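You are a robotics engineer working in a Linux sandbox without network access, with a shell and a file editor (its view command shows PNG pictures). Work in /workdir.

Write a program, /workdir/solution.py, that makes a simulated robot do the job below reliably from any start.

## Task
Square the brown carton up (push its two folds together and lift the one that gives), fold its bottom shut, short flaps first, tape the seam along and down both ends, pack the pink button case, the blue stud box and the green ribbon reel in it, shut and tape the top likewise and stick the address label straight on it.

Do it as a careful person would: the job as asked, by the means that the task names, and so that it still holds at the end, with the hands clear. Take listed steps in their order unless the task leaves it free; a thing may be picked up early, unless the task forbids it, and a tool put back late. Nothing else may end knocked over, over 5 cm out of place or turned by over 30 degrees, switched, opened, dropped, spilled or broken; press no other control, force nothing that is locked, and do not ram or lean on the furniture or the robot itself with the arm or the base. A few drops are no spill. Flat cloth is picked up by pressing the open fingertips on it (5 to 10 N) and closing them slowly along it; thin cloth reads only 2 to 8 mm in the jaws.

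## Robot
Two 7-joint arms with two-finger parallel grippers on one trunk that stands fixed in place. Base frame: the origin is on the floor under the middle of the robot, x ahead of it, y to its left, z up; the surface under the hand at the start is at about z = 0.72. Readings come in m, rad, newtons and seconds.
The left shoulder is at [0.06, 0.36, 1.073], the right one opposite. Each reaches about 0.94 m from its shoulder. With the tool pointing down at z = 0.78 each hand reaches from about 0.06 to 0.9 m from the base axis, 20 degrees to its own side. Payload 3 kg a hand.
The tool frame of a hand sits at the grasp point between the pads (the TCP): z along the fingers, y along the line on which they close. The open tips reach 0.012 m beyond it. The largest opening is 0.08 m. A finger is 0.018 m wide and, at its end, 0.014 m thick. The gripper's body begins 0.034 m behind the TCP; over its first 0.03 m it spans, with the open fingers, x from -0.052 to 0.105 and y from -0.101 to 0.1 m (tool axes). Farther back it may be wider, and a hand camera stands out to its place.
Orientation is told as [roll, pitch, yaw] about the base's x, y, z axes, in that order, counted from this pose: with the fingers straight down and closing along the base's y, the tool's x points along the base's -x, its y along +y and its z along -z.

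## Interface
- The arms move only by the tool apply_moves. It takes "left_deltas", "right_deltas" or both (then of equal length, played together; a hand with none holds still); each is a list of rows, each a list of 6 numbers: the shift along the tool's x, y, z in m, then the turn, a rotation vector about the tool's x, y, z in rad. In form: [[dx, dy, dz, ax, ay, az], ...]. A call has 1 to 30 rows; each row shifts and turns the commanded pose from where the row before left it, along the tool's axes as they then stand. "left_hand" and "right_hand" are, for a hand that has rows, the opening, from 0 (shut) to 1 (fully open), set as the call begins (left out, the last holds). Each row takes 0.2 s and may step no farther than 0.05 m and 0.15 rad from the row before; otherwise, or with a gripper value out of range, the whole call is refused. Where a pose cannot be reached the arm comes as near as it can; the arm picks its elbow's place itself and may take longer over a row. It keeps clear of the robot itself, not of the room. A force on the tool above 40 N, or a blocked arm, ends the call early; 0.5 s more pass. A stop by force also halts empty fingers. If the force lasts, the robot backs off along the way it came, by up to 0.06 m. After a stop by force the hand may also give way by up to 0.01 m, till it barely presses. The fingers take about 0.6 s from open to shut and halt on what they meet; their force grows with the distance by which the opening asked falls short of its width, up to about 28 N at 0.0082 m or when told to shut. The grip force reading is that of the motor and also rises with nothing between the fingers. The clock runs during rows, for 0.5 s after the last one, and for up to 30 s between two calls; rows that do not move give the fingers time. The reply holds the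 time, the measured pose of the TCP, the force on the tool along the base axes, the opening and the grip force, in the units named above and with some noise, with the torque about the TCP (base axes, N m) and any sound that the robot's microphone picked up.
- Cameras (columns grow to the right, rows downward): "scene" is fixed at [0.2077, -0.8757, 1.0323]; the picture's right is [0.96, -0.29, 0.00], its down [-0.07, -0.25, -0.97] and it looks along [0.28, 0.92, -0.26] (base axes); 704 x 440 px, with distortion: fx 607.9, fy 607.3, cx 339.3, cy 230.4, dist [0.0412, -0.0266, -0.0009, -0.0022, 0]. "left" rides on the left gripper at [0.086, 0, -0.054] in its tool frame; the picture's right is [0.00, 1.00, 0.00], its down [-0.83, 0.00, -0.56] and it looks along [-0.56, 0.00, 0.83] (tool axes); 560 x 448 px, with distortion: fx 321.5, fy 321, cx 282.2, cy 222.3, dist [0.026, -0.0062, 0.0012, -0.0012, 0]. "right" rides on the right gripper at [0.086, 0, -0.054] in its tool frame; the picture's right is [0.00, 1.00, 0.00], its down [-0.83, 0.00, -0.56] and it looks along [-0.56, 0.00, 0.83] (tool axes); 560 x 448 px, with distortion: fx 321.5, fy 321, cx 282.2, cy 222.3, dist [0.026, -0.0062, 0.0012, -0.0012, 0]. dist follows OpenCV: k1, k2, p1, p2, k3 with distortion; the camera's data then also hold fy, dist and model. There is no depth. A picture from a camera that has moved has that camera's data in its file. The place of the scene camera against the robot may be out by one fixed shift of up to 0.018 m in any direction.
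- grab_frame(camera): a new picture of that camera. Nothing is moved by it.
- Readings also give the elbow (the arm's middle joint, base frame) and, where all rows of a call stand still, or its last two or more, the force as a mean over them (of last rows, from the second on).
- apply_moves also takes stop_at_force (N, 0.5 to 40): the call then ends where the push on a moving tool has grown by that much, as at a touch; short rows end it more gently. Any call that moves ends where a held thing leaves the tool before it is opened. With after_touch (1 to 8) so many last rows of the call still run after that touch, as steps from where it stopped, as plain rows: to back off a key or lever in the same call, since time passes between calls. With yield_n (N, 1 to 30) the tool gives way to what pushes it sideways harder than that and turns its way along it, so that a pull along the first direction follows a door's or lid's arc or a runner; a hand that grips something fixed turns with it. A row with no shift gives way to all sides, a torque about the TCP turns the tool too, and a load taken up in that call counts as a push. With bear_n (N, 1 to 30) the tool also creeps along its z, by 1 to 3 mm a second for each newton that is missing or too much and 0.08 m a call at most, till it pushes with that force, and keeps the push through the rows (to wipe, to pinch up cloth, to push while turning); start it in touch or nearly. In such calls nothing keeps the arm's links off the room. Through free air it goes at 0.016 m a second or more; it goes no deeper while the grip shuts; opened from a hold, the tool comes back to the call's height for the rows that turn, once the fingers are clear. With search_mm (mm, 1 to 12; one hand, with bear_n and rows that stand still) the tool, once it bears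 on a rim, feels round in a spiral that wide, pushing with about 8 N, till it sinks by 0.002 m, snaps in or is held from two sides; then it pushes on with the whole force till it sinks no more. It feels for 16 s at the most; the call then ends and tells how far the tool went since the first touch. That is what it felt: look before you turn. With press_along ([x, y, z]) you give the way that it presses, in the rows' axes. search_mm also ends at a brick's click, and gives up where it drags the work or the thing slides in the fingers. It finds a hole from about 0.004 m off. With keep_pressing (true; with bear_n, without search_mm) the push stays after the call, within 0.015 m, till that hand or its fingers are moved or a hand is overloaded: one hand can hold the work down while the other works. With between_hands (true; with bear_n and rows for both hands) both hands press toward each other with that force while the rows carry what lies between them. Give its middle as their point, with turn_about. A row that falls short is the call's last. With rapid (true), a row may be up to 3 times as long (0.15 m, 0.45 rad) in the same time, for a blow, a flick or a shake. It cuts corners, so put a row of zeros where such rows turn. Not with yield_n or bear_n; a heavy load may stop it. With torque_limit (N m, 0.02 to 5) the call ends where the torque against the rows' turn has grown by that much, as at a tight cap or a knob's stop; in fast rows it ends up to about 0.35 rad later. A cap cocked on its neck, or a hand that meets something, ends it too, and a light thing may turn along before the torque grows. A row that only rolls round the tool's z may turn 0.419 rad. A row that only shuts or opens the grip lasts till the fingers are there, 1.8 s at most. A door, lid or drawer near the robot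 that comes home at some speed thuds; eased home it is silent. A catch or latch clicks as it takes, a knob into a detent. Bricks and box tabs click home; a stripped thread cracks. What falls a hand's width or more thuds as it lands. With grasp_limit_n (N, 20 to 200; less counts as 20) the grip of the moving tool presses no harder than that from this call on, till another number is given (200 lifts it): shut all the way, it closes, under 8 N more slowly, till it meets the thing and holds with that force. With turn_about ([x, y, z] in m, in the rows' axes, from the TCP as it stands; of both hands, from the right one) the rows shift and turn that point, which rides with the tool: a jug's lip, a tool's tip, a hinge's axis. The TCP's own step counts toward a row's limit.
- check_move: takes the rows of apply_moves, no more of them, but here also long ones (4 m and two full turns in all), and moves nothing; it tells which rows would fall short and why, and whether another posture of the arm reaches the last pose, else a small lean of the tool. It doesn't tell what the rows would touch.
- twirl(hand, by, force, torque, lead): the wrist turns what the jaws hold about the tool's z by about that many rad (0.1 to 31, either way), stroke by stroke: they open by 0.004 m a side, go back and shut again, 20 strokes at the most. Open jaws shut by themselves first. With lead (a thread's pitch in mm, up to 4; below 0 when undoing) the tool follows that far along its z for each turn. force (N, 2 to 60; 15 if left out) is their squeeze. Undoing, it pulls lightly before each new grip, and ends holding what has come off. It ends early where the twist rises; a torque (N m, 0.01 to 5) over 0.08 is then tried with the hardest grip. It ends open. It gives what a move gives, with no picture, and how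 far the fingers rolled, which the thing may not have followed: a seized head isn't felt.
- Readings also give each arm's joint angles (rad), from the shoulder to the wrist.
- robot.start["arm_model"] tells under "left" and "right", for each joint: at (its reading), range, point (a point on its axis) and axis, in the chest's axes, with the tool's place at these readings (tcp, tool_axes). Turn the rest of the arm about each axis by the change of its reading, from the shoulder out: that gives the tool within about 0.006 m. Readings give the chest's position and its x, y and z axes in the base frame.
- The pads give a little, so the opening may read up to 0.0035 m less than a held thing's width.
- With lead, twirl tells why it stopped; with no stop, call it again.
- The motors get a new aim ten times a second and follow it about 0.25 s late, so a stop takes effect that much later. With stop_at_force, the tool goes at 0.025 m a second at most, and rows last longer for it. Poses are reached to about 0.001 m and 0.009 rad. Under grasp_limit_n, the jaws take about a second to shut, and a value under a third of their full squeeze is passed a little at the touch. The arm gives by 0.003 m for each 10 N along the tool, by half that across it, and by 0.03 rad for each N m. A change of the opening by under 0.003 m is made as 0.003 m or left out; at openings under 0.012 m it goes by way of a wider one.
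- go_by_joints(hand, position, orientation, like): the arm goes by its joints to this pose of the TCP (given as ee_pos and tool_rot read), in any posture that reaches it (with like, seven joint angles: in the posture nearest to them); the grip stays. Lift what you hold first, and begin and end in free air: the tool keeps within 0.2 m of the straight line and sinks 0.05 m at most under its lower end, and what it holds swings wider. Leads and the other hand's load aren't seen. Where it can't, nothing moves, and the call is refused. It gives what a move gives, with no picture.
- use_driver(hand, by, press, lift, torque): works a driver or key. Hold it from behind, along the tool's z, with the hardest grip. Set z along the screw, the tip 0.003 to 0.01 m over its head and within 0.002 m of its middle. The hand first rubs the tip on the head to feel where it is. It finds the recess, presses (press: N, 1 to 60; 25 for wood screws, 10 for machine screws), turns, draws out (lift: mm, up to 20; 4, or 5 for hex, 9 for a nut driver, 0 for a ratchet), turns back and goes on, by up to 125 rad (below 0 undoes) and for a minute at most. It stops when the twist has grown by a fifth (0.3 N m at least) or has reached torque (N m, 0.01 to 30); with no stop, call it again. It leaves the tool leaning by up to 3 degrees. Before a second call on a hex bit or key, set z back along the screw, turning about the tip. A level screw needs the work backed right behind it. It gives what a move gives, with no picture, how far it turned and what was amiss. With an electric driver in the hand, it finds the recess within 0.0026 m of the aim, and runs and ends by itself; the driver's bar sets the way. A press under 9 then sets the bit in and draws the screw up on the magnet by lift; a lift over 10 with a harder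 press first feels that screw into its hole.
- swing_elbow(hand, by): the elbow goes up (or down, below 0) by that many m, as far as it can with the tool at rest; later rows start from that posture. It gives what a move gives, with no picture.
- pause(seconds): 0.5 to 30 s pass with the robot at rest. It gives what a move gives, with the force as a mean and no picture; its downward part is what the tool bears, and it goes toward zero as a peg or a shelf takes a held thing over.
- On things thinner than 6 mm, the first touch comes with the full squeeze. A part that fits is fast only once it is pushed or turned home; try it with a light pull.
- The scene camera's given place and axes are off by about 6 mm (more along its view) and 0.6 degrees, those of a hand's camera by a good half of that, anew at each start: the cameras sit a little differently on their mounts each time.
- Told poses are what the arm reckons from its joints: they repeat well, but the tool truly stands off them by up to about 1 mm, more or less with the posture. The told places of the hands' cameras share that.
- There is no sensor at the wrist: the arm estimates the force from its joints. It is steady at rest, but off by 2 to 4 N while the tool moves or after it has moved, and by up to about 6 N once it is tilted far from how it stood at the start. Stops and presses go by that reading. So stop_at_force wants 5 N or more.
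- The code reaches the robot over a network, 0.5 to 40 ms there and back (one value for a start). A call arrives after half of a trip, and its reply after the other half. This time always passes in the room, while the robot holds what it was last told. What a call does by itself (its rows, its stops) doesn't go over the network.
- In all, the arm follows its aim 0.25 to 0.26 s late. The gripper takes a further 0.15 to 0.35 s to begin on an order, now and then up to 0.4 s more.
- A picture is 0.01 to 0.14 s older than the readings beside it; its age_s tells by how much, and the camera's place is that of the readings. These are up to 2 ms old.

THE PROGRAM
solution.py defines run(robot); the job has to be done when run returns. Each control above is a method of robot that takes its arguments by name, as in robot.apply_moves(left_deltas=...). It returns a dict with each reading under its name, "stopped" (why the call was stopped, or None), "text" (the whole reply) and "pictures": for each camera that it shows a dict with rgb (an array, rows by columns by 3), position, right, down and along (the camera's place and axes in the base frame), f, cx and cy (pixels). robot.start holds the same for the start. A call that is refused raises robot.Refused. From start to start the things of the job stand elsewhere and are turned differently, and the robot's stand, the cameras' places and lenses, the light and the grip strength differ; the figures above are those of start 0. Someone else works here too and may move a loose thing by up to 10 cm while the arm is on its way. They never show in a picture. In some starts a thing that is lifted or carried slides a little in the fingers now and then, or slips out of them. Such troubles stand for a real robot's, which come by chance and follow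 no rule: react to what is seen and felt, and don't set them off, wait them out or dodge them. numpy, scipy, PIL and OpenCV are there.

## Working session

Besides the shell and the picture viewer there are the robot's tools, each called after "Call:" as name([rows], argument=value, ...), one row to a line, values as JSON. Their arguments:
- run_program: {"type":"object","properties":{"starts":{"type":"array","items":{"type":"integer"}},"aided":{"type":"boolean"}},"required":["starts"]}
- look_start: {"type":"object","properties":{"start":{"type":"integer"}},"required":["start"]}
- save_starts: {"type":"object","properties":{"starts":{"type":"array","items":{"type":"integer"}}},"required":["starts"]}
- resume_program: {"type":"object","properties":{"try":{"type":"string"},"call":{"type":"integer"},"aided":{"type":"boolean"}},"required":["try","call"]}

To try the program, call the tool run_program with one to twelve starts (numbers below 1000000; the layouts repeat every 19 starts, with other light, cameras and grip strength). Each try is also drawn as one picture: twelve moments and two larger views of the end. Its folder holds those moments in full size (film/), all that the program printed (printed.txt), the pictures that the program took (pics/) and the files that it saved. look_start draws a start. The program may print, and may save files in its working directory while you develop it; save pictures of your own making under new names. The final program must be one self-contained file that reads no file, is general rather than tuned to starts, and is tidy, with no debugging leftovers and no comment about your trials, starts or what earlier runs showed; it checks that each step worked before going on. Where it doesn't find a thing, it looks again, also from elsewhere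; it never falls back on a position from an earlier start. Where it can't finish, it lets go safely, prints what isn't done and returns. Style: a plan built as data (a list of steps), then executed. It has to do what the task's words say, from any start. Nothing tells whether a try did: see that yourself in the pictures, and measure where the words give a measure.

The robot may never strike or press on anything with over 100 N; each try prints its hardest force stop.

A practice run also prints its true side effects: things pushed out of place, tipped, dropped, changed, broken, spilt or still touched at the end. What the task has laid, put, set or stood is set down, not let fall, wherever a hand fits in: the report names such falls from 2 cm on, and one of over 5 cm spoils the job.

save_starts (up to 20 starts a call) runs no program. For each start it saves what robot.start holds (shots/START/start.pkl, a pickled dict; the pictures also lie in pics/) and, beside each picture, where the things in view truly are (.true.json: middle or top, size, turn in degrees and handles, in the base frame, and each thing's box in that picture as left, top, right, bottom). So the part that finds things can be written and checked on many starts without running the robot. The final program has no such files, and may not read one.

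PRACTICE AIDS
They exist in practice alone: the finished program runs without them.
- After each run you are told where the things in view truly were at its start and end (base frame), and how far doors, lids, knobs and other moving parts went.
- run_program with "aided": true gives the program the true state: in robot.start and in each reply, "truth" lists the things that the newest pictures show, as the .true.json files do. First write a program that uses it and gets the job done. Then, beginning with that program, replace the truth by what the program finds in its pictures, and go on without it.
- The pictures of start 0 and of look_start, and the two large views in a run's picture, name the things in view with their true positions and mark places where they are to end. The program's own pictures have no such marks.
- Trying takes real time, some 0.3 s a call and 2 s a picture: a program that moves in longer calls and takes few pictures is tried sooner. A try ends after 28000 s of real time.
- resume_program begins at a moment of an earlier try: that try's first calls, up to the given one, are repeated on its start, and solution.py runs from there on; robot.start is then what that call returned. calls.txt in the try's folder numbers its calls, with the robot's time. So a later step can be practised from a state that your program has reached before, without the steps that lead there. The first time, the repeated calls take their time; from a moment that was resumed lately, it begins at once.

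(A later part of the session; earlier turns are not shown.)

```bash
cd /workdir/src; cat e_things.py h_eyes.py
```

```text
# ---------------------------------------------------------------- the things and their measures

HALF_WIDTH, HALF_LENGTH, WALL, FLAP, BOARD = 0.0735, 0.1085, 0.096, 0.0717, 0.0035
LEFT_FOLD, RIGHT_FOLD, SHORT_WALL = 0.105, -0.245, 0.14
HALF_TUBE = 0.119
UPRIGHT, BOTTOM_UP = 0.099, 0.167
Standing = namedtuple("Standing", "frame rim short long")
GOODS = {"pink button case": vec(0.04, 0.026, 0.015), "blue stud box": vec(0.0425, 0.025, 0.016),
         "green ribbon reel": vec(0.028, 0.028, 0.014)}
REEL = "green ribbon reel"
GUN_HALF_HEIGHT, HANDLE_WIDTH = 0.029, 0.0218
GUN_GRIP = shift(-0.18, 0.033) @ turn(Y, -18.5) @ DOWN
GUN_BALLS = np.array([(0, 0, -0.015, 0.015), (0, 0, 0.015, 0.015), (-0.04, 0.02, 0, 0.034), (-0.106, 0.06, 0, 0.058)]
                     + [(x, 0.033, 0, 0.019) for x in np.arange(-0.18, -0.29, -0.026)])
LABEL_HALF = vec(0.057, 0.038)
FEEDER_HEIGHT = 0.075
LABEL_BALLS = np.array([(x, 0, z, 0.025) for x in (-0.02, 0.02) for z in (0.03, 0.06, 0.09)])


def block(frame, half_x, half_y, height):
    """A box that stands on a frame."""
    return Box(frame @ shift(z=height / 2), vec(half_x, half_y, height / 2))


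def flat_boxes(frame):
    return [block(frame @ shift(y=(LEFT_FOLD + RIGHT_FOLD) / 2), HALF_TUBE, (LEFT_FOLD - RIGHT_FOLD) / 2, 0.012)]


def tube_boxes(frame, half=HALF_TUBE):
    return [block(frame, half, HALF_LENGTH + 0.005, 2 * HALF_WIDTH)]


def hinge(carton, side):
    """Frame of an upper flap's hinge, with x out of the wall; the long walls are at 0 and 180 degrees."""
    long = side % 180 == 0
    return carton.frame @ turn(Z, side) @ shift(0.072 if long else 0.105, 0, carton.rim - (0 if long else 0.004))


def on_flap(angle, reach, off):
    """A point beside a flap that is folded inward by the angle: so far from the hinge, so far off its outer face."""
    return shift(off * cos(angle) - reach * sin(angle), 0, reach * cos(angle) + off * sin(angle))


def flap_angles(carton):
    return dict(zip((0, 180, 90, 270), np.r_[np.broadcast_to(carton.long, 2), np.broadcast_to(carton.short, 2)]))


def standing_boxes(carton):
    return [block(carton.frame, HALF_WIDTH, HALF_LENGTH, carton.rim)] + [
        block(hinge(carton, side) @ turn(Y, -angle), BOARD / 2, HALF_WIDTH if side % 180 else HALF_LENGTH, FLAP)
        for side, angle in flap_angles(carton).items()]


def lid(carton):
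    """Frame in the middle of the shut flaps' outer face, with y along the seam."""
    return carton.frame @ shift(z=carton.rim + BOARD / 2)


def gun_boxes(frame):
    """The gun's frame sits in its roller, with x along the handle and y toward the roll."""
    roll = [Box(frame @ shift(-0.106, 0.06) @ turn(Z, angle), vec(0.05, 0.0225, GUN_HALF_HEIGHT)) for angle in (0, 45, 90, 135)]
    return roll + [Box(frame @ shift(-0.03, 0.015), vec(0.045, 0.028, GUN_HALF_HEIGHT)),
                   Box(frame @ shift(-0.23, 0.033), vec(0.066, 0.012, 0.016))]


def feeder_boxes(label):
    """The label's frame sits in its middle, with x away from the end that juts out."""
    return [block(label @ shift(0.026, 0, -FEEDER_HEIGHT), 0.06, 0.06, FEEDER_HEIGHT), Box(label, vec(*LABEL_HALF, 0.001))]


def table_boxes(corner, thickness=0.2):
    """The table's frame sits at its near left corner."""
    return [block(corner @ shift(0.29, -1, -thickness), 0.29, 1, thickness)]


def wall_boxes(corner):
    return [block(corner @ shift(0.68), 0.1, 2, 1)]


def leaflet_boxes(frame, thickness=0.044):
    """The leaflet's frame sits in the middle of its lower edge."""
    return [block(frame @ shift(z=0.005) @ turn(Y, 30) @ shift(thickness / 2), thickness / 2, 0.21, 0.297)]


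def goods_boxes(name, frame):
    """A little smaller than the thing, since a hand may pass close by it."""
    half = GOODS[name] - (0.004, 0.004, 0)
    if name == REEL:
        return [Box(frame @ turn(Z, angle), half * (0.97, 0.4, 1)) for angle in (0, 45, 90, 135)]
    return [Box(frame, half)]


def load_balls(name, grip):
    """Balls of a thing as they ride with the tool that holds it by the grip; the label hangs from the fingers."""
    if name == "label":
        return LABEL_BALLS
    balls = GUN_BALLS if name == "tape gun" else goods_balls(*GOODS[name])
    return np.c_[carry(np.linalg.inv(grip), balls[:, :3]), balls[:, 3]]


def goods_balls(half_x, half_y, half_z):
    return np.array([(a * (half_x - half_z), b * (half_y - half_z), 0, half_z * 1.2) for a in (-1, 0, 1) for b in (-1, 1)])


def panels(shear, bottom=(0, 0, 0, 0), top=(0, 0, 0, 0)):
    """The carton's walls and flaps as it lies on a long wall, with its top toward x and its short walls risen by the shear.

    The flaps' angles go round the tube: under, left, upper, right.
    """
    boxes, corner = [], shift(0, -LEFT_FOLD, BOARD)
    for index, bend in enumerate((180 - shear, shear) * 2):
        width, half_height = (SHORT_WALL, WALL / 2 - 0.004) if index % 2 else (2 * LEFT_FOLD, WALL / 2)
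        middle = corner @ shift(0, width / 2, -BOARD / 2)
        boxes.append(Box(middle, vec(half_height, width / 2, BOARD / 2)))
        for spin, angles in ((180, bottom), (0, top)):
            flap = middle @ turn(Z, spin) @ shift(half_height) @ turn(Y, -angles[index]) @ shift(FLAP / 2)
            boxes.append(Box(flap, vec(FLAP / 2, width / 2 - 0.003, BOARD / 2)))
        corner = corner @ shift(y=width) @ turn(X, bend)
    return boxes


def moved(frame, boxes):
    return [Box(frame @ box.frame, box.half) for box in boxes]


def tube_panels(shear, *flaps, **named):
    """The same, counted from the place under the tube's middle."""
    return moved(shift(y=SHORT_WALL / 2 * cos(shear)), panels(shear, *flaps, **named))


def standing_panels(rim, angles):
    """The angles are the upper long flaps' and short flaps', and the shear."""
    (far, near, left, right, shear), up = angles, 1 if rim == UPRIGHT else -1
    upper, lower = (far, left, near, right) if up == 1 else (near, left, far, right), (90 if up == 1 else 0,) * 4
    return moved(shift(z=rim - WALL / 2) @ turn(Y, -90 * up) @ shift(z=-HALF_WIDTH), tube_panels(shear, *(lower, upper)[::up]))


def drum(frame, radius, half_height, count=8):
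    half = vec(radius * cos(90 / count), radius * sin(90 / count), half_height)
    return [Box(frame @ turn(Z, 180 * k / count), half) for k in range(count)]


# ---------------------------------------------------------------- finding the things

Look = namedtuple("Look", "shape tint height step swing least angles", defaults=((),))
BUTTONS = [box for x in (-0.0245, 0, 0.0245) for y in (-0.012, 0.012) for box in drum(shift(x, y), 0.0115, 0.012, 4)]
HANDLE = Box(shift(-0.2295, 0.0335), vec(0.0635, 0.009, 0.0155))
SHEET = Box(np.eye(4), vec(0.0575, 0.0385, 0.0003))
LOOKS = {
    "leaflet": Look(lambda _: leaflet_boxes(np.eye(4), 0.001), None, 0, 0.016, 25, 0.2),
    "label": Look(lambda _: [SHEET, block(shift(0.027, 0, -FEEDER_HEIGHT), 0.057, 0.059, 0.0735)], None, FEEDER_HEIGHT, 0.008, 180, 0.2),
    "stuck label": Look(lambda _: [SHEET], WOOD, 0, 0.006, 24, 0.2),
    "tape gun": Look(lambda _: [HANDLE] + drum(shift(-0.1055, 0.061, 0.0255), 0.0365, 0.0005), RED, GUN_HALF_HEIGHT, 0.006, 180, 0.18),
    "held gun": Look(lambda _: moved(turn(X, -90), [HANDLE]), RED, 0, 0.004, 24, 0.2),
    "flat carton": Look(lambda _: panels(2.3), None, 0, 0.011, 90, 0.15),
    "pink button case": Look(lambda _: BUTTONS, PINK, 0.015, 0.005, 90, 0.07),
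    "blue stud box": Look(lambda _: [Box(np.eye(4), GOODS["blue stud box"])], BLUE, 0.016, 0.005, 90, 0.15),
    REEL: Look(lambda _: drum(shift(z=0.0138), 0.0262, 0.0005) + drum(np.eye(4), 0.024, 0.013), GREEN, 0.014, 0.005, 0, 0.2),
    "squared carton": Look(lambda angles: tube_panels(*angles), None, 0, 0.008, 20, 0.12, (88,)),
    "lying carton": Look(lambda angles: moved(shift(0.0346), tube_panels(*angles, top=(90,) * 4)), None, 0, 0.008, 20, 0.12, (90,)),
    "carton": Look(None, None, 0, 0.008, 20, 0.12)}
SIGNS = {"leaflet": (lambda tones: 1 - WOOD(tones), 5, 0.4), "label": (by_dark_grey, 5, 0.6), "tape gun": (RED, 8, 0.1),
         "flat carton": (WOOD, 25, 0.9), **{name: (LOOKS[name].tint, 5, 0.3) for name in GOODS}}


def grid(step, xs, ys, z=0.0):
    return vec(*itertools.product(np.arange(*xs, step), np.arange(*ys, step), [z]))


def tint_shares(views, tint, points, blur=1):
    """A tint at the points in each view, masked where the view doesn't show the point."""
    pixels = [view.project(points)[0] for view in views]
    return np.ma.array([sample(blurred(tint(view.tones), blur), each) for view, each in zip(views, pixels)],
                       mask=[sample(view.clear, each) < 0.5 for view, each in zip(views, pixels)])


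def disc(step, radius):
    shifts = grid(step, *[(-radius, radius + step / 2)] * 2)
    return shifts[np.linalg.norm(shifts, axis=1) < 1.05 * radius]


def best_fits(wire, views, frames, angles, step):
    """Fits from each of the frames, the best first. Near the best ones it searches finely, as a like edge may have misled them."""
    fits = sorted((wire.refine(views, frame, angles, (0.8 * step, 0.002, 0.0007)) for frame in frames), key=lambda fit: -fit.score)
    fits += [wire.refine(views, frame, fit.angles, (0.0015, 0.0007)) for fit in fits[:2]
             for frame in wire.search(views, fit.frame, fit.angles, disc(0.3 * step, 1.5 * step), 8, 0.3 * step, 3)]
    return sorted(fits, key=lambda fit: -fit.score)


def table_corner(views):
    cells = grid(0.005, (0.1, 0.7), (-0.7, 0.7), TABLE).reshape(120, -1, 3)
    wood = np.ma.median(tint_shares(views, WOOD, cells), 0).filled(0) > 0.5
    patches = cv2.connectedComponents(cv2.morphologyEx(np.uint8(wood), cv2.MORPH_OPEN, np.ones((3, 3))))[1]
    wood = patches == np.bincount(patches[wood]).argmax()
    front = np.percentile(np.where(wood, cells[..., 0], 9).min(0)[wood.any(0)], 45)
    return shift(front, np.percentile(np.where(wood, cells[..., 1], -9).max(1)[wood.any(1)], 60), TABLE)


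def discover(name, views, table):
    """Seeks a thing wherever on the table there is a sign of it; None if it isn't made out."""
    look, (tint, blur, least) = LOOKS[name], SIGNS[name]
    wire = Wireframe(look.shape, vec(), look.tint)
    middle = wire.placed(np.eye(4), vec())[1].mean(0)
    spots = carry(table, grid(look.step, (0.01, 0.58), (-1.1, 0), look.height + middle[2]))
    spots = spots[tint_shares(views, tint, spots, blur).mean(0).filled(0) > least]
    if not len(spots):
        return None
    centre = np.median(spots, 0)
    frames = wire.search(views, shift(*centre - middle), vec(), spots - centre, look.swing, look.step, 12)
    fit = best_fits(wire, views, frames, vec(), look.step)[0]
    return fit.frame if fit.support > look.least else None


def wire_of(name, state):
    """The wireframe of a thing, with its frame and angles in a state."""
    if isinstance(state, Standing):
        angles = vec(*flap_angles(state).values(), 89)
        return Wireframe(functools.partial(standing_panels, state.rim), angles, None), state.frame, angles
    angles = vec(*LOOKS[name].angles)
    return Wireframe(LOOKS[name].shape, angles, LOOKS[name].tint), state, angles


def find_fit(name, views, guess, radius=0.128):
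    look, (wire, frame, angles) = LOOKS[name], wire_of(name, guess)
    frames = wire.search(views, frame, angles, disc(look.step, radius), min(look.swing, 90 if name in GOODS else 24), look.step, 6)
    fits = best_fits(wire, views, [frame, *frames], angles, look.step)
    if isinstance(guess, Standing) and np.min(guess.long) < 75:
        for fit in fits[:2]:
            for flap in range(4):
                fit = wire.swing(views, fit, flap, range(-72, 108, 7))
            fits.append(wire.refine(views, fit.frame, fit.angles, (0.004, 0.002, 0.0007)))
    return max(fits, key=lambda fit: fit.score)


def recognise(name, views, guess, **limits):
    """(score, state) of a thing that lies near where it is guessed to; the state is None if it isn't made out."""
    fit = find_fit(name, views, guess, **limits)
    if fit.support < LOOKS[name].least or len(fit.angles) and abs(fit.angles[-1] - 90) > 20:
        return -1.0, None
    if not isinstance(guess, Standing):
        return fit.score, fit.frame
    long, short = fit.angles[:2], fit.angles[2:4]
    return fit.score, Standing(fit.frame, guess.rim, guess.short if long.min() > 35 else short, long)


def clutter_boxes(views, table, known, level, height):
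    """Boxes of a height round what else reaches up to a level: where no view sees through to the bare wood."""
    cells = carry(table, grid(0.005, (0.03, 0.378), (-1.2, -0.03))).reshape(70, -1, 3)
    shares = tint_shares(views, BARE_WOOD, cells + (0, 0, level))
    unknown = box_gap(np.pad(cells + (0, 0, 0.02), ((0, 0), (0, 0), (0, 1)))[:, :, None], known) > 0.03
    solid = np.uint8((shares.max(0).filled(1) < 0.3) & (shares.count(0) > 2) & unknown)
    count, patches = cv2.connectedComponents(cv2.morphologyEx(solid, cv2.MORPH_OPEN, np.ones((4, 4))))
    outlines = [cv2.minAreaRect(np.float32(cells[patches == index][:, :2])) for index in range(1, count)]
    return [block(place(*middle, TABLE, yaw), *np.maximum(vec(*size) / 2, 0.019), height) for middle, size, yaw in outlines]


def is_gone(name, views, frame, screens):
    """Whether the views that have a free sight of a place show that one of the goods has left it."""
    points = carry(frame, grid(0.25, (-0.75, 0.8), (-0.75, 0.8), 1) * GOODS[name])
    shares = tint_shares(views, LOOKS[name].tint, points, 2)
    shares[np.array([ray_hits(view.frame[:3, 3], points, screens) for view in views])] = np.ma.masked
    return shares.count() > 30 and shares.mean() < 0.15


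def place_inside(name, views, carton):
    """How far along the open carton one of the goods lies in it; None if it isn't seen there."""
    cells = grid(0.004, (-0.06, 0.061), (-0.096, 0.097), 0.065 if name == REEL else 0.037)
    found = tint_shares(views, LOOKS[name].tint, carry(carton.frame, cells)).max(0).filled(0) > 0.5
    return cells[found, 1].mean() if found.sum() > 10 else None


def tape_shares(views, carton):
    """How much of the seam, and of each end wall just under it, is seen to be taped."""
    parts = [grid(0.005, (-0.01, 0.011), (-0.095, 0.096))]
    parts += [grid(0.005, (-0.01, 0.011), (-0.035, -0.009))[:, (0, 2, 1)] + (0, end * HALF_LENGTH, 0) for end in (1, -1)]
    facing = [views] + [[view for view in views if carry(np.linalg.inv(carton.frame), view.frame[:3, 3])[1] * end > 0] for end in (1, -1)]
    return [np.mean(tint_shares(seeing, TAPE, carry(lid(carton), part)).max(0).filled(0) > 0.5) for part, seeing in zip(parts, facing)]


SURVEY = [("left", (0.47, 0.08, TABLE), 0.46, 12, 0), ("left", (0.52, 0, TABLE), 0.42, 25, -85), ("left", (0.72, -0.15, 0.8), 0.45, 50, -35),
          ("right", (0.47, -0.42, TABLE), 0.46, 12, 0), ("right", (0.52, -0.2, TABLE), 0.42, 25, 85), ("right", (0.72, -0.25, 0.8), 0.45, 50, 15),
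          ("right", (0.6, -0.68, TABLE), 0.46, 30, -85), ("right", (0.62, -0.66, TABLE), 0.46, 10, 0), ("right", (0.62, -0.7, TABLE), 0.48, 35, 10)]
UNSEEN = [Box(shift(0.7, 0, 0.6), vec(0.5, 1.2, 0.25)), Box(shift(0.94, -0.5, 0.8), vec(0.2, 0.7, 0.2)), *wall_boxes(shift(0.22, 0, TABLE))]


class Eyes:
    """The hands' cameras."""

    def __init__(self, rig):
        self.rig = rig
        self.errors = dict.fromkeys(HANDS, np.eye(4))
        self.table = None

    def view(self, hand):
        rig = self.rig
        picture, fingers = rig.picture(hand), finger_cover(rig.gap(hand))
        fingers[:, :3] = carry(rig.measured(hand), fingers[:, :3])
        other = arm_balls(OTHER[hand], rig.joints(OTHER[hand]), finger_balls(rig.gap(OTHER[hand])))[0, FOREARM_BALLS:]
        view = View(picture, hand, np.vstack([fingers, other]))
        view.frame = view.frame @ self.errors[hand]
        return view

    def look(self, target, distance, choices):
        """Views of a target from the first of the choices, {hand: (tilt, heading)}, that the empty hands can take."""
        choices = [{hand: angles for hand, angles in choice.items() if not len(self.rig.load[hand])} for choice in choices]
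        motion = self.rig.perform(look_motions(target, distance, filter(None, choices)), least=0.01)
        return [self.view(hand) for hand in paths_of(motion.legs)]

    def sweep(self, count=len(SURVEY), swing=0):
        """Views of the whole table; with a swing, from other sides."""
        return [view for hand, target, distance, tilt, heading in SURVEY[:count]
                for view in self.look(target, distance, [{hand: (tilt, heading + swing + more)} for more in (0, 20, -20, -swing)])]

    def survey(self, swing):
        """Learns how the cameras sit and what stands in the way; gives the places of the things of the job."""
        obstacles = self.rig.obstacles
        obstacles["table"], self.errors = UNSEEN, dict.fromkeys(HANDS, np.eye(4))
        views = self.sweep(swing=swing)
        self.errors = mount_errors(views)
        for view in views:
            view.frame = view.frame @ self.errors[view.hand]
        self.table = table_corner(views[:6])
        found = {name: discover(name, views[:6], self.table) for name in SIGNS}
        missing = [name for name, frame in found.items() if frame is None]
        require(not missing, "not to be seen: " + ", ".join(missing))
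        obstacles.update(table=table_boxes(self.table), wall=wall_boxes(self.table), leaflet=leaflet_boxes(found.pop("leaflet")))
        known = obstacles["leaflet"] + [box for name, frame in found.items() for box in SIGHTS[name].boxes(frame)]
        obstacles["clutter"] = clutter_boxes(views, self.table, known, 0.055, 0.11) + clutter_boxes(views, self.table, known, 0.006, 0.012)
        return found
```

```bash
cd /workdir/src; cat f_motions.py
```

```text
# ---------------------------------------------------------------- motions; each function gives its variants, the best first

SQUEEZE = 0.0055
PALM_LEANS = (12, 16, 6)
SQUARED = shift(y=-0.045)
OVER_THE_TOP = (108, 115, 122, 130)
REEL_PITCH = 10
AT_CARTON = ("carton",)


def drag_motions(start, end):
    """Both hands press on the flat carton and slide it over the table."""
    for ahead, lean in ((0, 0), (0.03, 0), (0.06, 0), (0.06, 15)):
        def press(frame, lift=0.0):
            return {"left": pointing(frame @ shift(0, 0.05, 0.006 + lift), -90),
                    "right": pointing(frame @ shift(ahead, -0.2, 0.009 + lift) @ turn(X, lean), -90)}

        yield Motion([Leg([press(start, 0.12), press(start, 0.02)], gap=0.048), Leg([press(start)], 0.003),
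                      Leg([press(blend(start, end, part)) for part in np.linspace(0.2, 1, 5)], 0.008),
                      Leg([press(end, 0.12)])], AT_CARTON)


def fold_finger(flat, angle, reach, lean):
    """The right fingertips' edge at the fold that gives, when its wall has been turned up by the angle."""
    along = RIGHT_FOLD + SHORT_WALL + np.interp(angle, (66, 100), (0, SQUARED[1, 3])) - reach * cos(angle)
    return {"right": pointing(flat @ shift(0, along, BOARD + reach * sin(angle)) @ turn(X, lean), -90, FINGER_HALF_WIDTH)}


def square_motions(flat):
    """The folds are pushed together; the right one gives and is lifted over the top, so that it springs back square.

    The left hand stays till the right one presses from above; the wall that rises against it shifts the carton.
    """
    def left(along, height, lean=5):
        return {"left": pointing(flat @ shift(0, LEFT_FOLD + along, height) @ turn(X, -lean), -90, -FINGER_HALF_WIDTH)}

    def right(angle, reach, lean=20, lift=0.0):
        return fold_finger(raised(flat, lift), angle, reach, lean)

    yield Motion([
        Leg([left(0.01, height) | right(0, 0.151, 14, height) for height in (0.13, 0.02)], gap=0.048),
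        Leg([left(0.01, 0.004) | right(0, 0.151, 14, 0.0035)], 0.004),
        Leg([left(-0.005, 0.0035) | right(0, 0.135, 14, 0.003)], CREEP),
        Leg([left(-0.005, 0.0035) | right(5, 0.135, 16), left(-0.004, 0.0035) | right(10, 0.136, 18),
             left(-0.002, 0.004, 6) | right(20, 0.139), left(0, 0.0045, 8) | right(30, 0.14)], 0.004),
        Leg([left(0, 0.006, 9) | right(42, 0.1405), left(-0.002, 0.009, 11) | right(55, 0.141),
             left(-0.003, 0.0125, 12) | right(66, 0.1415)], 0.006),
        Leg([right(80, 0.143), right(90, 0.144), right(102, 0.144)], 0.003), Leg([right(102, 0.137)], CREEP),
        Leg([left(0.012, 0.0125, 12)], 0.004), Leg([left(0.03, 0.12, 12), left(0.08, 0.22, 12)]),
        *(Leg([right(angle, 0.1375, 20 - (angle - 100) / 3)], 0.006) for angle in OVER_THE_TOP),
        Leg([right(125, 0.16, 12), right(100, 0.165), right(100, 0.25)], 0.012)], AT_CARTON)


def palms(body, point, spin, depth, lean):
    """Both hands' fingertips on the short walls of a body; the wrists lean that far toward the spin from its z."""
    result = {}
    for hand in HANDS:
        wall = body @ shift(point[0], SIDE[hand] * HALF_LENGTH, point[1]) @ turn(Y, spin - 90) @ turn(X, 90 * SIDE[hand])
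        result[hand] = wall @ shift(FINGER_HALF_WIDTH, 0, depth) @ turn(Y, -lean) @ fingertip(FINGER_HALF_WIDTH)
    return result


def squeezed_carry(bodies, point, spin, lean, gap):
    """Takes a body between both hands at its first pose and sets it down at its last; the second leg is the squeeze."""
    def at(body, depth):
        return palms(body, point, spin, depth, lean)

    first, last = bodies[0], bodies[-1]
    return Motion([Leg([at(raised(first, 0.09), -0.032), at(first, -0.028)], gap=gap),
                   Leg([at(first, -0.012), at(first, SQUEEZE)], 0.003),
                   Leg([at(body, SQUEEZE) for body in bodies[1:-1]], 0.01),
                   Leg([at(last, SQUEEZE), at(last, -0.008)], 0.004),
                   Leg([at(last, -0.022), at(raised(last, 0.1), -0.03)])], AT_CARTON)


def quarter_turn(start, end, half_x, half_z, lift):
    """Poses of a body's middle while it is tipped away from the robot, just clear of the table."""
    def at(angle, above):
        return raised(blend(start, end, angle / 90), above + half_z * cos(angle) + half_x * sin(angle)) @ turn(Y, angle)

    return [at(0, 0)] + [at(angle, lift) for angle in range(0, 91, 10)] + [at(90, 0)]


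def stand_motions(start, end):
    """The lying tube is stood on its top flaps."""
    bodies = quarter_turn(start, end, HALF_TUBE, HALF_WIDTH, 0.012)
    return (squeezed_carry(bodies, (-0.025, height), spin, lean, 0.04)
            for lean in PALM_LEANS for height, spin in ((0.029, -25), (0.032, -33), (0.035, -40)))


def lay_motions(start, end):
    """The carton, taped bottom up, is laid on its side with its open end toward the robot."""
    bodies = quarter_turn(start, end, HALF_WIDTH, (BOTTOM_UP + BOARD / 2) / 2, 0.012)
    return (squeezed_carry(bodies, (-0.05, 0.056), spin, lean, 0.014) for lean in PALM_LEANS for spin in (-75, -85, -65))


def raise_motions(start, end):
    """One hand pinches the upper flap of the lying carton and turns it upright."""
    half = (BOTTOM_UP + BOARD / 2) / 2
    bodies = quarter_turn(start, end, half, HALF_WIDTH, 0.02)
    for slant, spin, hand in itertools.product((30, 15, 45, 0), (90, -90), HANDS):
        grip = shift(0.016 - half, 0, HALF_WIDTH - BOARD / 2) @ turn(Z, -SIDE[hand] * slant) @ turn(Y, 90) @ turn(Z, spin)
        first, last = bodies[0] @ grip, raised(bodies[-1] @ grip, 0.006)
        yield Motion([Leg([{hand: raised(first, 0.03) @ shift(z=-0.07)}, {hand: first @ shift(z=-0.045)}], gap=0.034),
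                      Leg([{hand: first}], 0.01), Leg([{hand: first}], gap=0, hold=1),
                      Leg([{hand: body @ grip} for body in bodies[1:-1]], 0.012), Leg([{hand: last}], 0.004),
                      Leg([{hand: last}], gap=0.03, hold=1), Leg([{hand: last @ shift(z=-0.08)}])], AT_CARTON, hand)


def turned(frame, heading):
    return place(*frame[:3, 3], yaw_of(heading))


def push_motions(carton, goal):
    """The standing carton is slid and turned between the fingertips, which keep clear of short flaps that stand up."""
    bodies = [blend(carton.frame, goal, part) for part in np.linspace(0, 1, 6)]
    leans = (62,) if np.min(carton.short) > 60 else (25, 12)
    return (squeezed_carry(bodies, (0, carton.rim - 0.04), spin, lean, 0.06) for lean in leans for spin in (25, 0, 40))


def tuck_motions(carton):
    """Both short flaps are folded in, well past square, and held there."""
    deepest, lean = ((0.024, -0.033), 0) if carton.rim == BOTTOM_UP else ((0.029, -0.028), 8)

    def at(inward, height):
        return {hand: pointing(hinge(carton, 90 * side) @ shift(-inward, 0, height) @ turn(X, lean * side), -90 * side, 0, -0.055 * side)
                for hand, side in SIDE.items()}

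    arc = [at(reach * sin(angle), reach * cos(angle)) for angle, reach in ((0, .05), (20, .048), (40, .045), (60, .04), (75, .037))]
    yield Motion([Leg([at(-0.025, 0.11), at(-0.025, 0.05)], gap=FULL_GAP),
                  Leg(arc + [at(0.035, 0), at(0.033, -0.018), at(*deepest)], 0.007, hold=8),
                  Leg([at(0.035, -0.015), at(0.04, 0), at(0.04, 0.04), at(0.02, 0.11)], 0.015)], AT_CARTON)


def long_flap_motions(carton, face, leans, entry, fold, hold, leave):
    """Each hand folds a long flap, from outside (face 1) or inside (-1), through (angle, reach, off) stations."""
    for lean, sides, far_spin in itertools.product(leans, ((180, 0), (0, 180)), (0, 180)):
        def at(angle, reach, off, lift=0.0):
            result = {}
            for hand, side in zip(HANDS, sides):
                axes = turn(Y, lean + max(angle, 0) / 10) @ turn(Z, side or far_spin)
                corner = FINGER_HALF_WIDTH * np.clip(8 * face * vec(cos(angle), 0, sin(angle)) @ axes[:3, 0], -1, 1)
                point = raised(hinge(carton, side), lift) @ on_flap(angle, reach, face * (off + BOARD / 2))
                result[hand] = pointing(point @ axes, 0, corner)
            return result

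        yield Motion([Leg([at(*entry[0], lift=0.05)] + [at(*station) for station in entry], gap=0.048),
                      Leg([at(*station) for station in fold], 0.01, hold=hold),
                      Leg([at(*station) for station in leave], 0.015)], AT_CARTON)


def close_motions(carton):
    """The long flaps are folded down onto the short ones and held there."""
    first = min(np.min(carton.long), 10) - 2
    fold = [(angle, 0.05 - max(angle, 0) / 18000, 0) for angle in np.linspace(first, 90, 9)] + [(90, 0.045, -0.003)]
    return long_flap_motions(carton, 1, (39, 33), [(first, 0.075, 0.022), (first, 0.055, 0.014)], fold, 9,
                             [(70, 0.045, 0), (50, 0.045, 0), (30, 0.05, 0), (20, 0.1, 0.01)])


def spread_motions(carton):
    """The long flaps are folded outward, so that a hand can reach down between them."""
    return long_flap_motions(carton, -1, (36, 29), [(0, 0.09, 0.02), (0, 0.055, 0.02)],
                             [(angle, 0.052, 0) for angle in range(0, -106, -15)], 4,
                             [(-90, 0.055, 0), (-60, 0.06, 0.003), (-30, 0.09, 0.008), (-20, 0.13, 0.008)])


def ways_to_take(name):
    """Grips counted from the middle of one of the goods, with the fingers' play, the thing's spin and the hand.

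    A box is taken aslant near one end: under an upright hand, its other end then reaches down to the carton's floor.
    """
    half = GOODS[name]
    grips = [pointing(shift(0.014 - half[0], 0, half[2] - 0.014) @ turn(Y, -pitch)) for pitch in (24, 12, 0)]
    if name == REEL:
        grips = [pointing(shift(z=half[2] - 0.016) @ turn(Y, pitch)) for pitch in (REEL_PITCH, 0, 22)]
    return itertools.product(grips, (0.01, 0.005), range(0, 360, 30 if name == REEL else 180), HANDS)


def take_legs(name, hand, tool, play):
    return [Leg([{hand: raised(tool, 0.13)}, {hand: raised(tool, 0.035)}], gap=2 * GOODS[name][1] + 2 * play),
            Leg([{hand: tool}], 0.008), Leg([{hand: tool}], gap=0, hold=1)]


def pick_motions(name, frame):
    """Takes one of the goods for packing; the note names the hand and the grip."""
    for grip, play, spin, hand in ways_to_take(name):
        tool = frame @ turn(Z, spin) @ grip
        yield Motion(take_legs(name, hand, tool, play) + [Leg([{hand: raised(tool, 0.15)}])], (name,), (hand, grip))


def transfer_motions(name, start, end, lift):
    """Carries one of the goods to another place on the table, no higher than the lift."""
    for grip, play, spin, hand in ways_to_take(name):
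        tools = [blend(start, end, part) @ turn(Z, spin) @ grip for part in np.linspace(0, 1, 5)]
        last = raised(tools[-1], 0.002)
        yield Motion(take_legs(name, hand, tools[0], play) + [
            Leg([{hand: raised(tool, lift)} for tool in tools] + [{hand: raised(last, 0.012)}]), Leg([{hand: last}], 0.005),
            Leg([{hand: last}], gap=2 * GOODS[name][1] + 0.012, hold=1), Leg([{hand: raised(last, 0.13)}])], (name,), hand)


def slide_motions(name, start, end):
    """Presses the fingertips on one of the goods and slides it, where they find no room beside it."""
    for lean, spin, hand in itertools.product((0, -25, 25), range(0, 360, 45), HANDS):
        def at(part, height):
            top = blend(start, end, part) @ shift(z=GOODS[name][2] + height) @ turn(Z, spin)
            return {hand: pointing(top @ turn(Y, lean), 0, -FINGER_HALF_WIDTH * np.sign(lean))}

        yield Motion([Leg([at(0, 0.12), at(0, 0.012)], gap=0.02), Leg([at(0, -0.004)], CREEP),
                      Leg([at(part, -0.004) for part in np.linspace(0.25, 1, 4)], 0.004), Leg([at(1, 0.12)])], (name,))


def pack_motions(name, carton, ends, hand, grip):
    """Lowers a box to one of the carton's ends, or the reel onto the boxes, between the short flaps' ways; the note names the end."""
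    half = GOODS[name]
    corners = carry(pointing(np.eye(4)) @ np.linalg.inv(grip), list(itertools.product(*zip(-half, half))))
    along = max(HALF_LENGTH - BOARD - 0.002 - corners[:, 0].max(), 0.016)
    entry, inside, pitch = (0.008, 0.001, REEL_PITCH) if name == REEL else (max(along - 0.012, 0.018), along, 0)
    for end in ends:
        def at(offset, height):
            return {hand: pointing(carton.frame @ turn(Z, 90 * end) @ shift(offset, 0, height) @ turn(Y, pitch))}

        yield Motion([Leg([at(entry, 0.24), at(entry, 0.1)], 0.015), Leg([at(entry, 0.072), at(inside, 0.066), at(inside, 0.06)], 0.005),
                      Leg([at(inside, 0.06)], gap=2 * half[1] + 0.012, hold=1), Leg([at(inside, 0.1), at(entry, 0.22)], 0.015)],
                     AT_CARTON, end)


def put_back_motions(hand, tool, gap, work):
    last = {hand: raised(tool, 0.001)}
    for height in (0.15, 0.08):
        high = {hand: raised(tool, height)}
        yield Motion([Leg([high, {hand: raised(tool, 0.02)}]), Leg([last], 0.004), Leg([last], gap=gap, hold=1), Leg([high])], (work,))


def gun_motions(gun, gap):
    """Goes down to the gun's handle, takes or lets go of it, and rises again."""
    def at(height, ahead=0.0):
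        return {"right": raised(gun @ shift(ahead) @ GUN_GRIP, height)}

    for ahead in (0, 0.06):
        yield Motion([Leg([at(0.2, ahead), at(0.08)], gap=None if gap else 0.05), Leg([at(0.02)]), Leg([at(0)], 0.003),
                      Leg([at(0)], gap=gap, hold=1), Leg([at(0.08), at(0.2, ahead)])], ("gun", "table"))


ROLLER = 0.012
ON_WALL = HALF_LENGTH + ROLLER
BY_WALL = ON_WALL + 0.003
TAIL = 0.041
TACK = [(ON_WALL + 0.015, 0.04, 96), (ON_WALL + 0.01, -0.02, 101), (BY_WALL, -TAIL - 0.0015, 106), (BY_WALL, -0.014, 106)]
CLIMB = [(BY_WALL, 0.008, 100), (ON_WALL - 0.005, 0.016, 96), (0.1, 0.016, 95), (0.1, 0.009, 95), (0.08, 0.009, 85)]
ALONG = [(0.06, 0.009, 65), (0.03, 0.0085, 50), (-0.09, 0.0085, 38)]
DESCEND = [(-0.1, 0.0085, 31), (-HALF_LENGTH, 0.009, 25), (-0.116, 0.008, 22), (-0.1215, 0.002, 22), (-BY_WALL, -0.012, 22),
           (-BY_WALL, -TAIL, 22)]
TILT = [(-BY_WALL, -TAIL, slope) for slope in (30, 38)]
CUT = [(0.003 - ON_WALL, -TAIL, slope) for slope in (46, 50, 54, 58)]
LEAVE = [(-0.13, -0.04, 54), (-0.125, 0.02, 56), (-0.03, 0.1, 60)]


def roller_poses(carton, grip, stations):
    """Stations are (place along the seam, height over the lid, slope of the gun) of the roller."""
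    return [{"right": lid(carton) @ shift(0, along, height) @ turn(Z, 90) @ turn(Y, slope) @ turn(X, 90) @ grip}
            for along, height, slope in stations]


def holder(carton, along, heading, lean, height):
    """The left hand with a finger on either long flap, beside the tape."""
    point = lid(carton) @ shift(0, along, height) @ turn(Z, heading) @ turn(Y, lean)
    return {"left": pointing(point, 180, FINGER_HALF_WIDTH)}


def gun_look_motions(carton):
    """The left hand's camera looks at the gun's handle, across the fingers that hold it, where the tape begins."""
    first, *onward = (each["right"] for each in roller_poses(carton, GUN_GRIP, TACK + CLIMB + ALONG + DESCEND + TILT + CUT))
    handle = carry(first @ np.linalg.inv(GUN_GRIP), (-0.23, 0.033, 0))
    for tilt, heading in itertools.product((80, 65), (-90, -75, -105, -60)):
        yield Motion([Leg([{"left": viewpoint(handle, 0.3, tilt, yaw_of(carton.frame) + heading), "right": first}])],
                     AT_CARTON, None, {"right": onward})


def tape_start_motions(carton, grip):
    """The left hand holds the flaps shut while the gun goes to two places on the near end, and from there up onto the lid."""
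    onward = {"right": [each["right"] for each in roller_poses(carton, grip, ALONG + DESCEND + TILT + CUT + LEAVE)]}
    tack, climb = roller_poses(carton, grip, TACK), roller_poses(carton, grip, CLIMB)
    for heading, lean in ((225, 25), (215, 20), (215, 28), (210, 35)):
        def hold(height):
            return holder(carton, -0.05, heading, lean, height)

        yield Motion([Leg([hold(0.08) | tack[0]]), Leg([hold(0.08), hold(0.01)], 0.015, FULL_GAP), Leg([hold(-0.005)], 0.005),
                      Leg(tack[1:-1], 0.012), Leg(tack[-1:], 0.008), Leg(climb[:-2], 0.006), Leg(climb[-2:], 0.004),
                      Leg([hold(0.03), {"left": shift(-0.02, 0.03) @ hold(0.08)["left"]}], 0.015)], AT_CARTON, None, onward)


def seam_look_motions(carton, grip):
    """The left hand's camera looks at the carton past the gun, from where it can stay while the gun rolls along the seam."""
    start, *along = roller_poses(carton, grip, CLIMB[-1:] + ALONG)
    for distance, tilt, heading in itertools.product((0.33, 0.39), (50, 62), (-40, -20, -60)):
        yield Motion([Leg([start | {"left": viewpoint(lid(carton)[:3, 3], distance, tilt, yaw_of(carton.frame) + heading)}]),
                      Leg(along)], AT_CARTON)


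def tape_end_motions(carton, grip):
    """The left hand holds the carton from behind the gun while the tape is drawn down the far end and cut."""
    start, *descend = roller_poses(carton, grip, ALONG[-1:] + DESCEND)
    tilt, cut, leave = (roller_poses(carton, grip, stations) for stations in (TILT, CUT, LEAVE))
    for heading, lean in ((90, 30), (90, 40), (105, 25), (75, 35)):
        def hold(height):
            return holder(carton, 0.06, heading, lean, height)

        yield Motion([Leg([hold(0.08) | start]), Leg([hold(0.08), hold(0.01)], 0.015, FULL_GAP), Leg([hold(-0.005)], 0.005),
                      Leg(descend, 0.004), Leg(tilt, 0.01), *(Leg([each], 0.004) for each in cut), Leg(leave[:2], 0.01),
                      Leg([hold(0.03), {"left": shift(0, 0.05) @ hold(0.1)["left"]}]), Leg(leave[2:])], AT_CARTON)


def dab_legs(carton, grip, station, depth):
    """A quick push of the roller on an end wall, and back; under a slow one the gun would give in the fingers."""
    along, height, slope = station
    return [Leg([each]) for each in roller_poses(carton, grip, [(along - np.sign(along) * depth, height, slope), station])]


def label_grip(spin):
    return shift(0.016 - LABEL_HALF[0], 0, 0.005) @ turn(Y, 135) @ turn(Z, spin) @ fingertip()


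def peel_motions(label):
    """Pinches the end of the label that juts out of the feeder and peels it off; the note is the hand's spin."""
    for spin in (90, -90):
        def at(ahead, lift, back=0.0):
            return {"left": label @ shift(ahead, 0, lift) @ label_grip(spin) @ shift(z=-back)}

        yield Motion([Leg([at(0, 0.03, 0.05), at(0, 0, 0.03)], gap=0.036), Leg([at(0, 0)], 0.006), Leg([at(0, 0)], gap=0, hold=1),
                      Leg([at(0.002, 0.02), at(0.008, 0.05), at(0.02, 0.12)], 0.005)], ("feeder", "table"), spin)


def stick_motions(carton, spin):
    """Trails the hanging label onto the lid, along the seam, and lets go; the note is where it then lies."""
    hanging = 2 * LABEL_HALF[0] - 0.016
    for aside, heading in itertools.product((-0.025, 0.025), (-90, 90)):
        target = lid(carton) @ shift(aside) @ turn(Z, heading)

        def at(height, back=0.0):
            along = LABEL_HALF[0] - math.sqrt(hanging ** 2 - min(height, 0.08) ** 2) - back
            return {"left": target @ shift(along, 0, height) @ turn(Y, 135) @ turn(Z, spin) @ fingertip()}

        yield Motion([Leg([at(0.16), at(0.09)], 0.015), Leg([at(height) for height in (0.08, 0.07, 0.055, 0.04, 0.025, 0.012)], 0.005),
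                      Leg([at(0.017)], gap=0.012, hold=1), Leg([at(0.017, 0.04)], 0.004),
                      Leg([{"left": raised(at(0.017, 0.05)["left"], 0.08)}])], AT_CARTON, target)


def press_motions(label):
    """Dabs the label down all over with the fingertips."""
    for spin, hand in itertools.product((0, 180), HANDS):
        def at(along, height):
            return {hand: pointing(label @ shift(along, 0, height), spin)}

        dabs = [at(along, height) for along in (0, 0.023, 0.046, -0.023, -0.046) for height in (0.008, -0.003, -0.003, 0.008)]
        yield Motion([Leg([at(0, 0.08), at(0, 0.02)], gap=0.03), Leg(dabs, 0.005), Leg([at(0, 0.1)])], AT_CARTON)


def look_motions(target, distance, views):
    """Views are {hand: (tilt, heading)} of cameras that look at the target."""
    for view in views:
        yield Motion([Leg([{hand: viewpoint(target, distance, *angles) for hand, angles in view.items()}], gap=FULL_GAP)])
```

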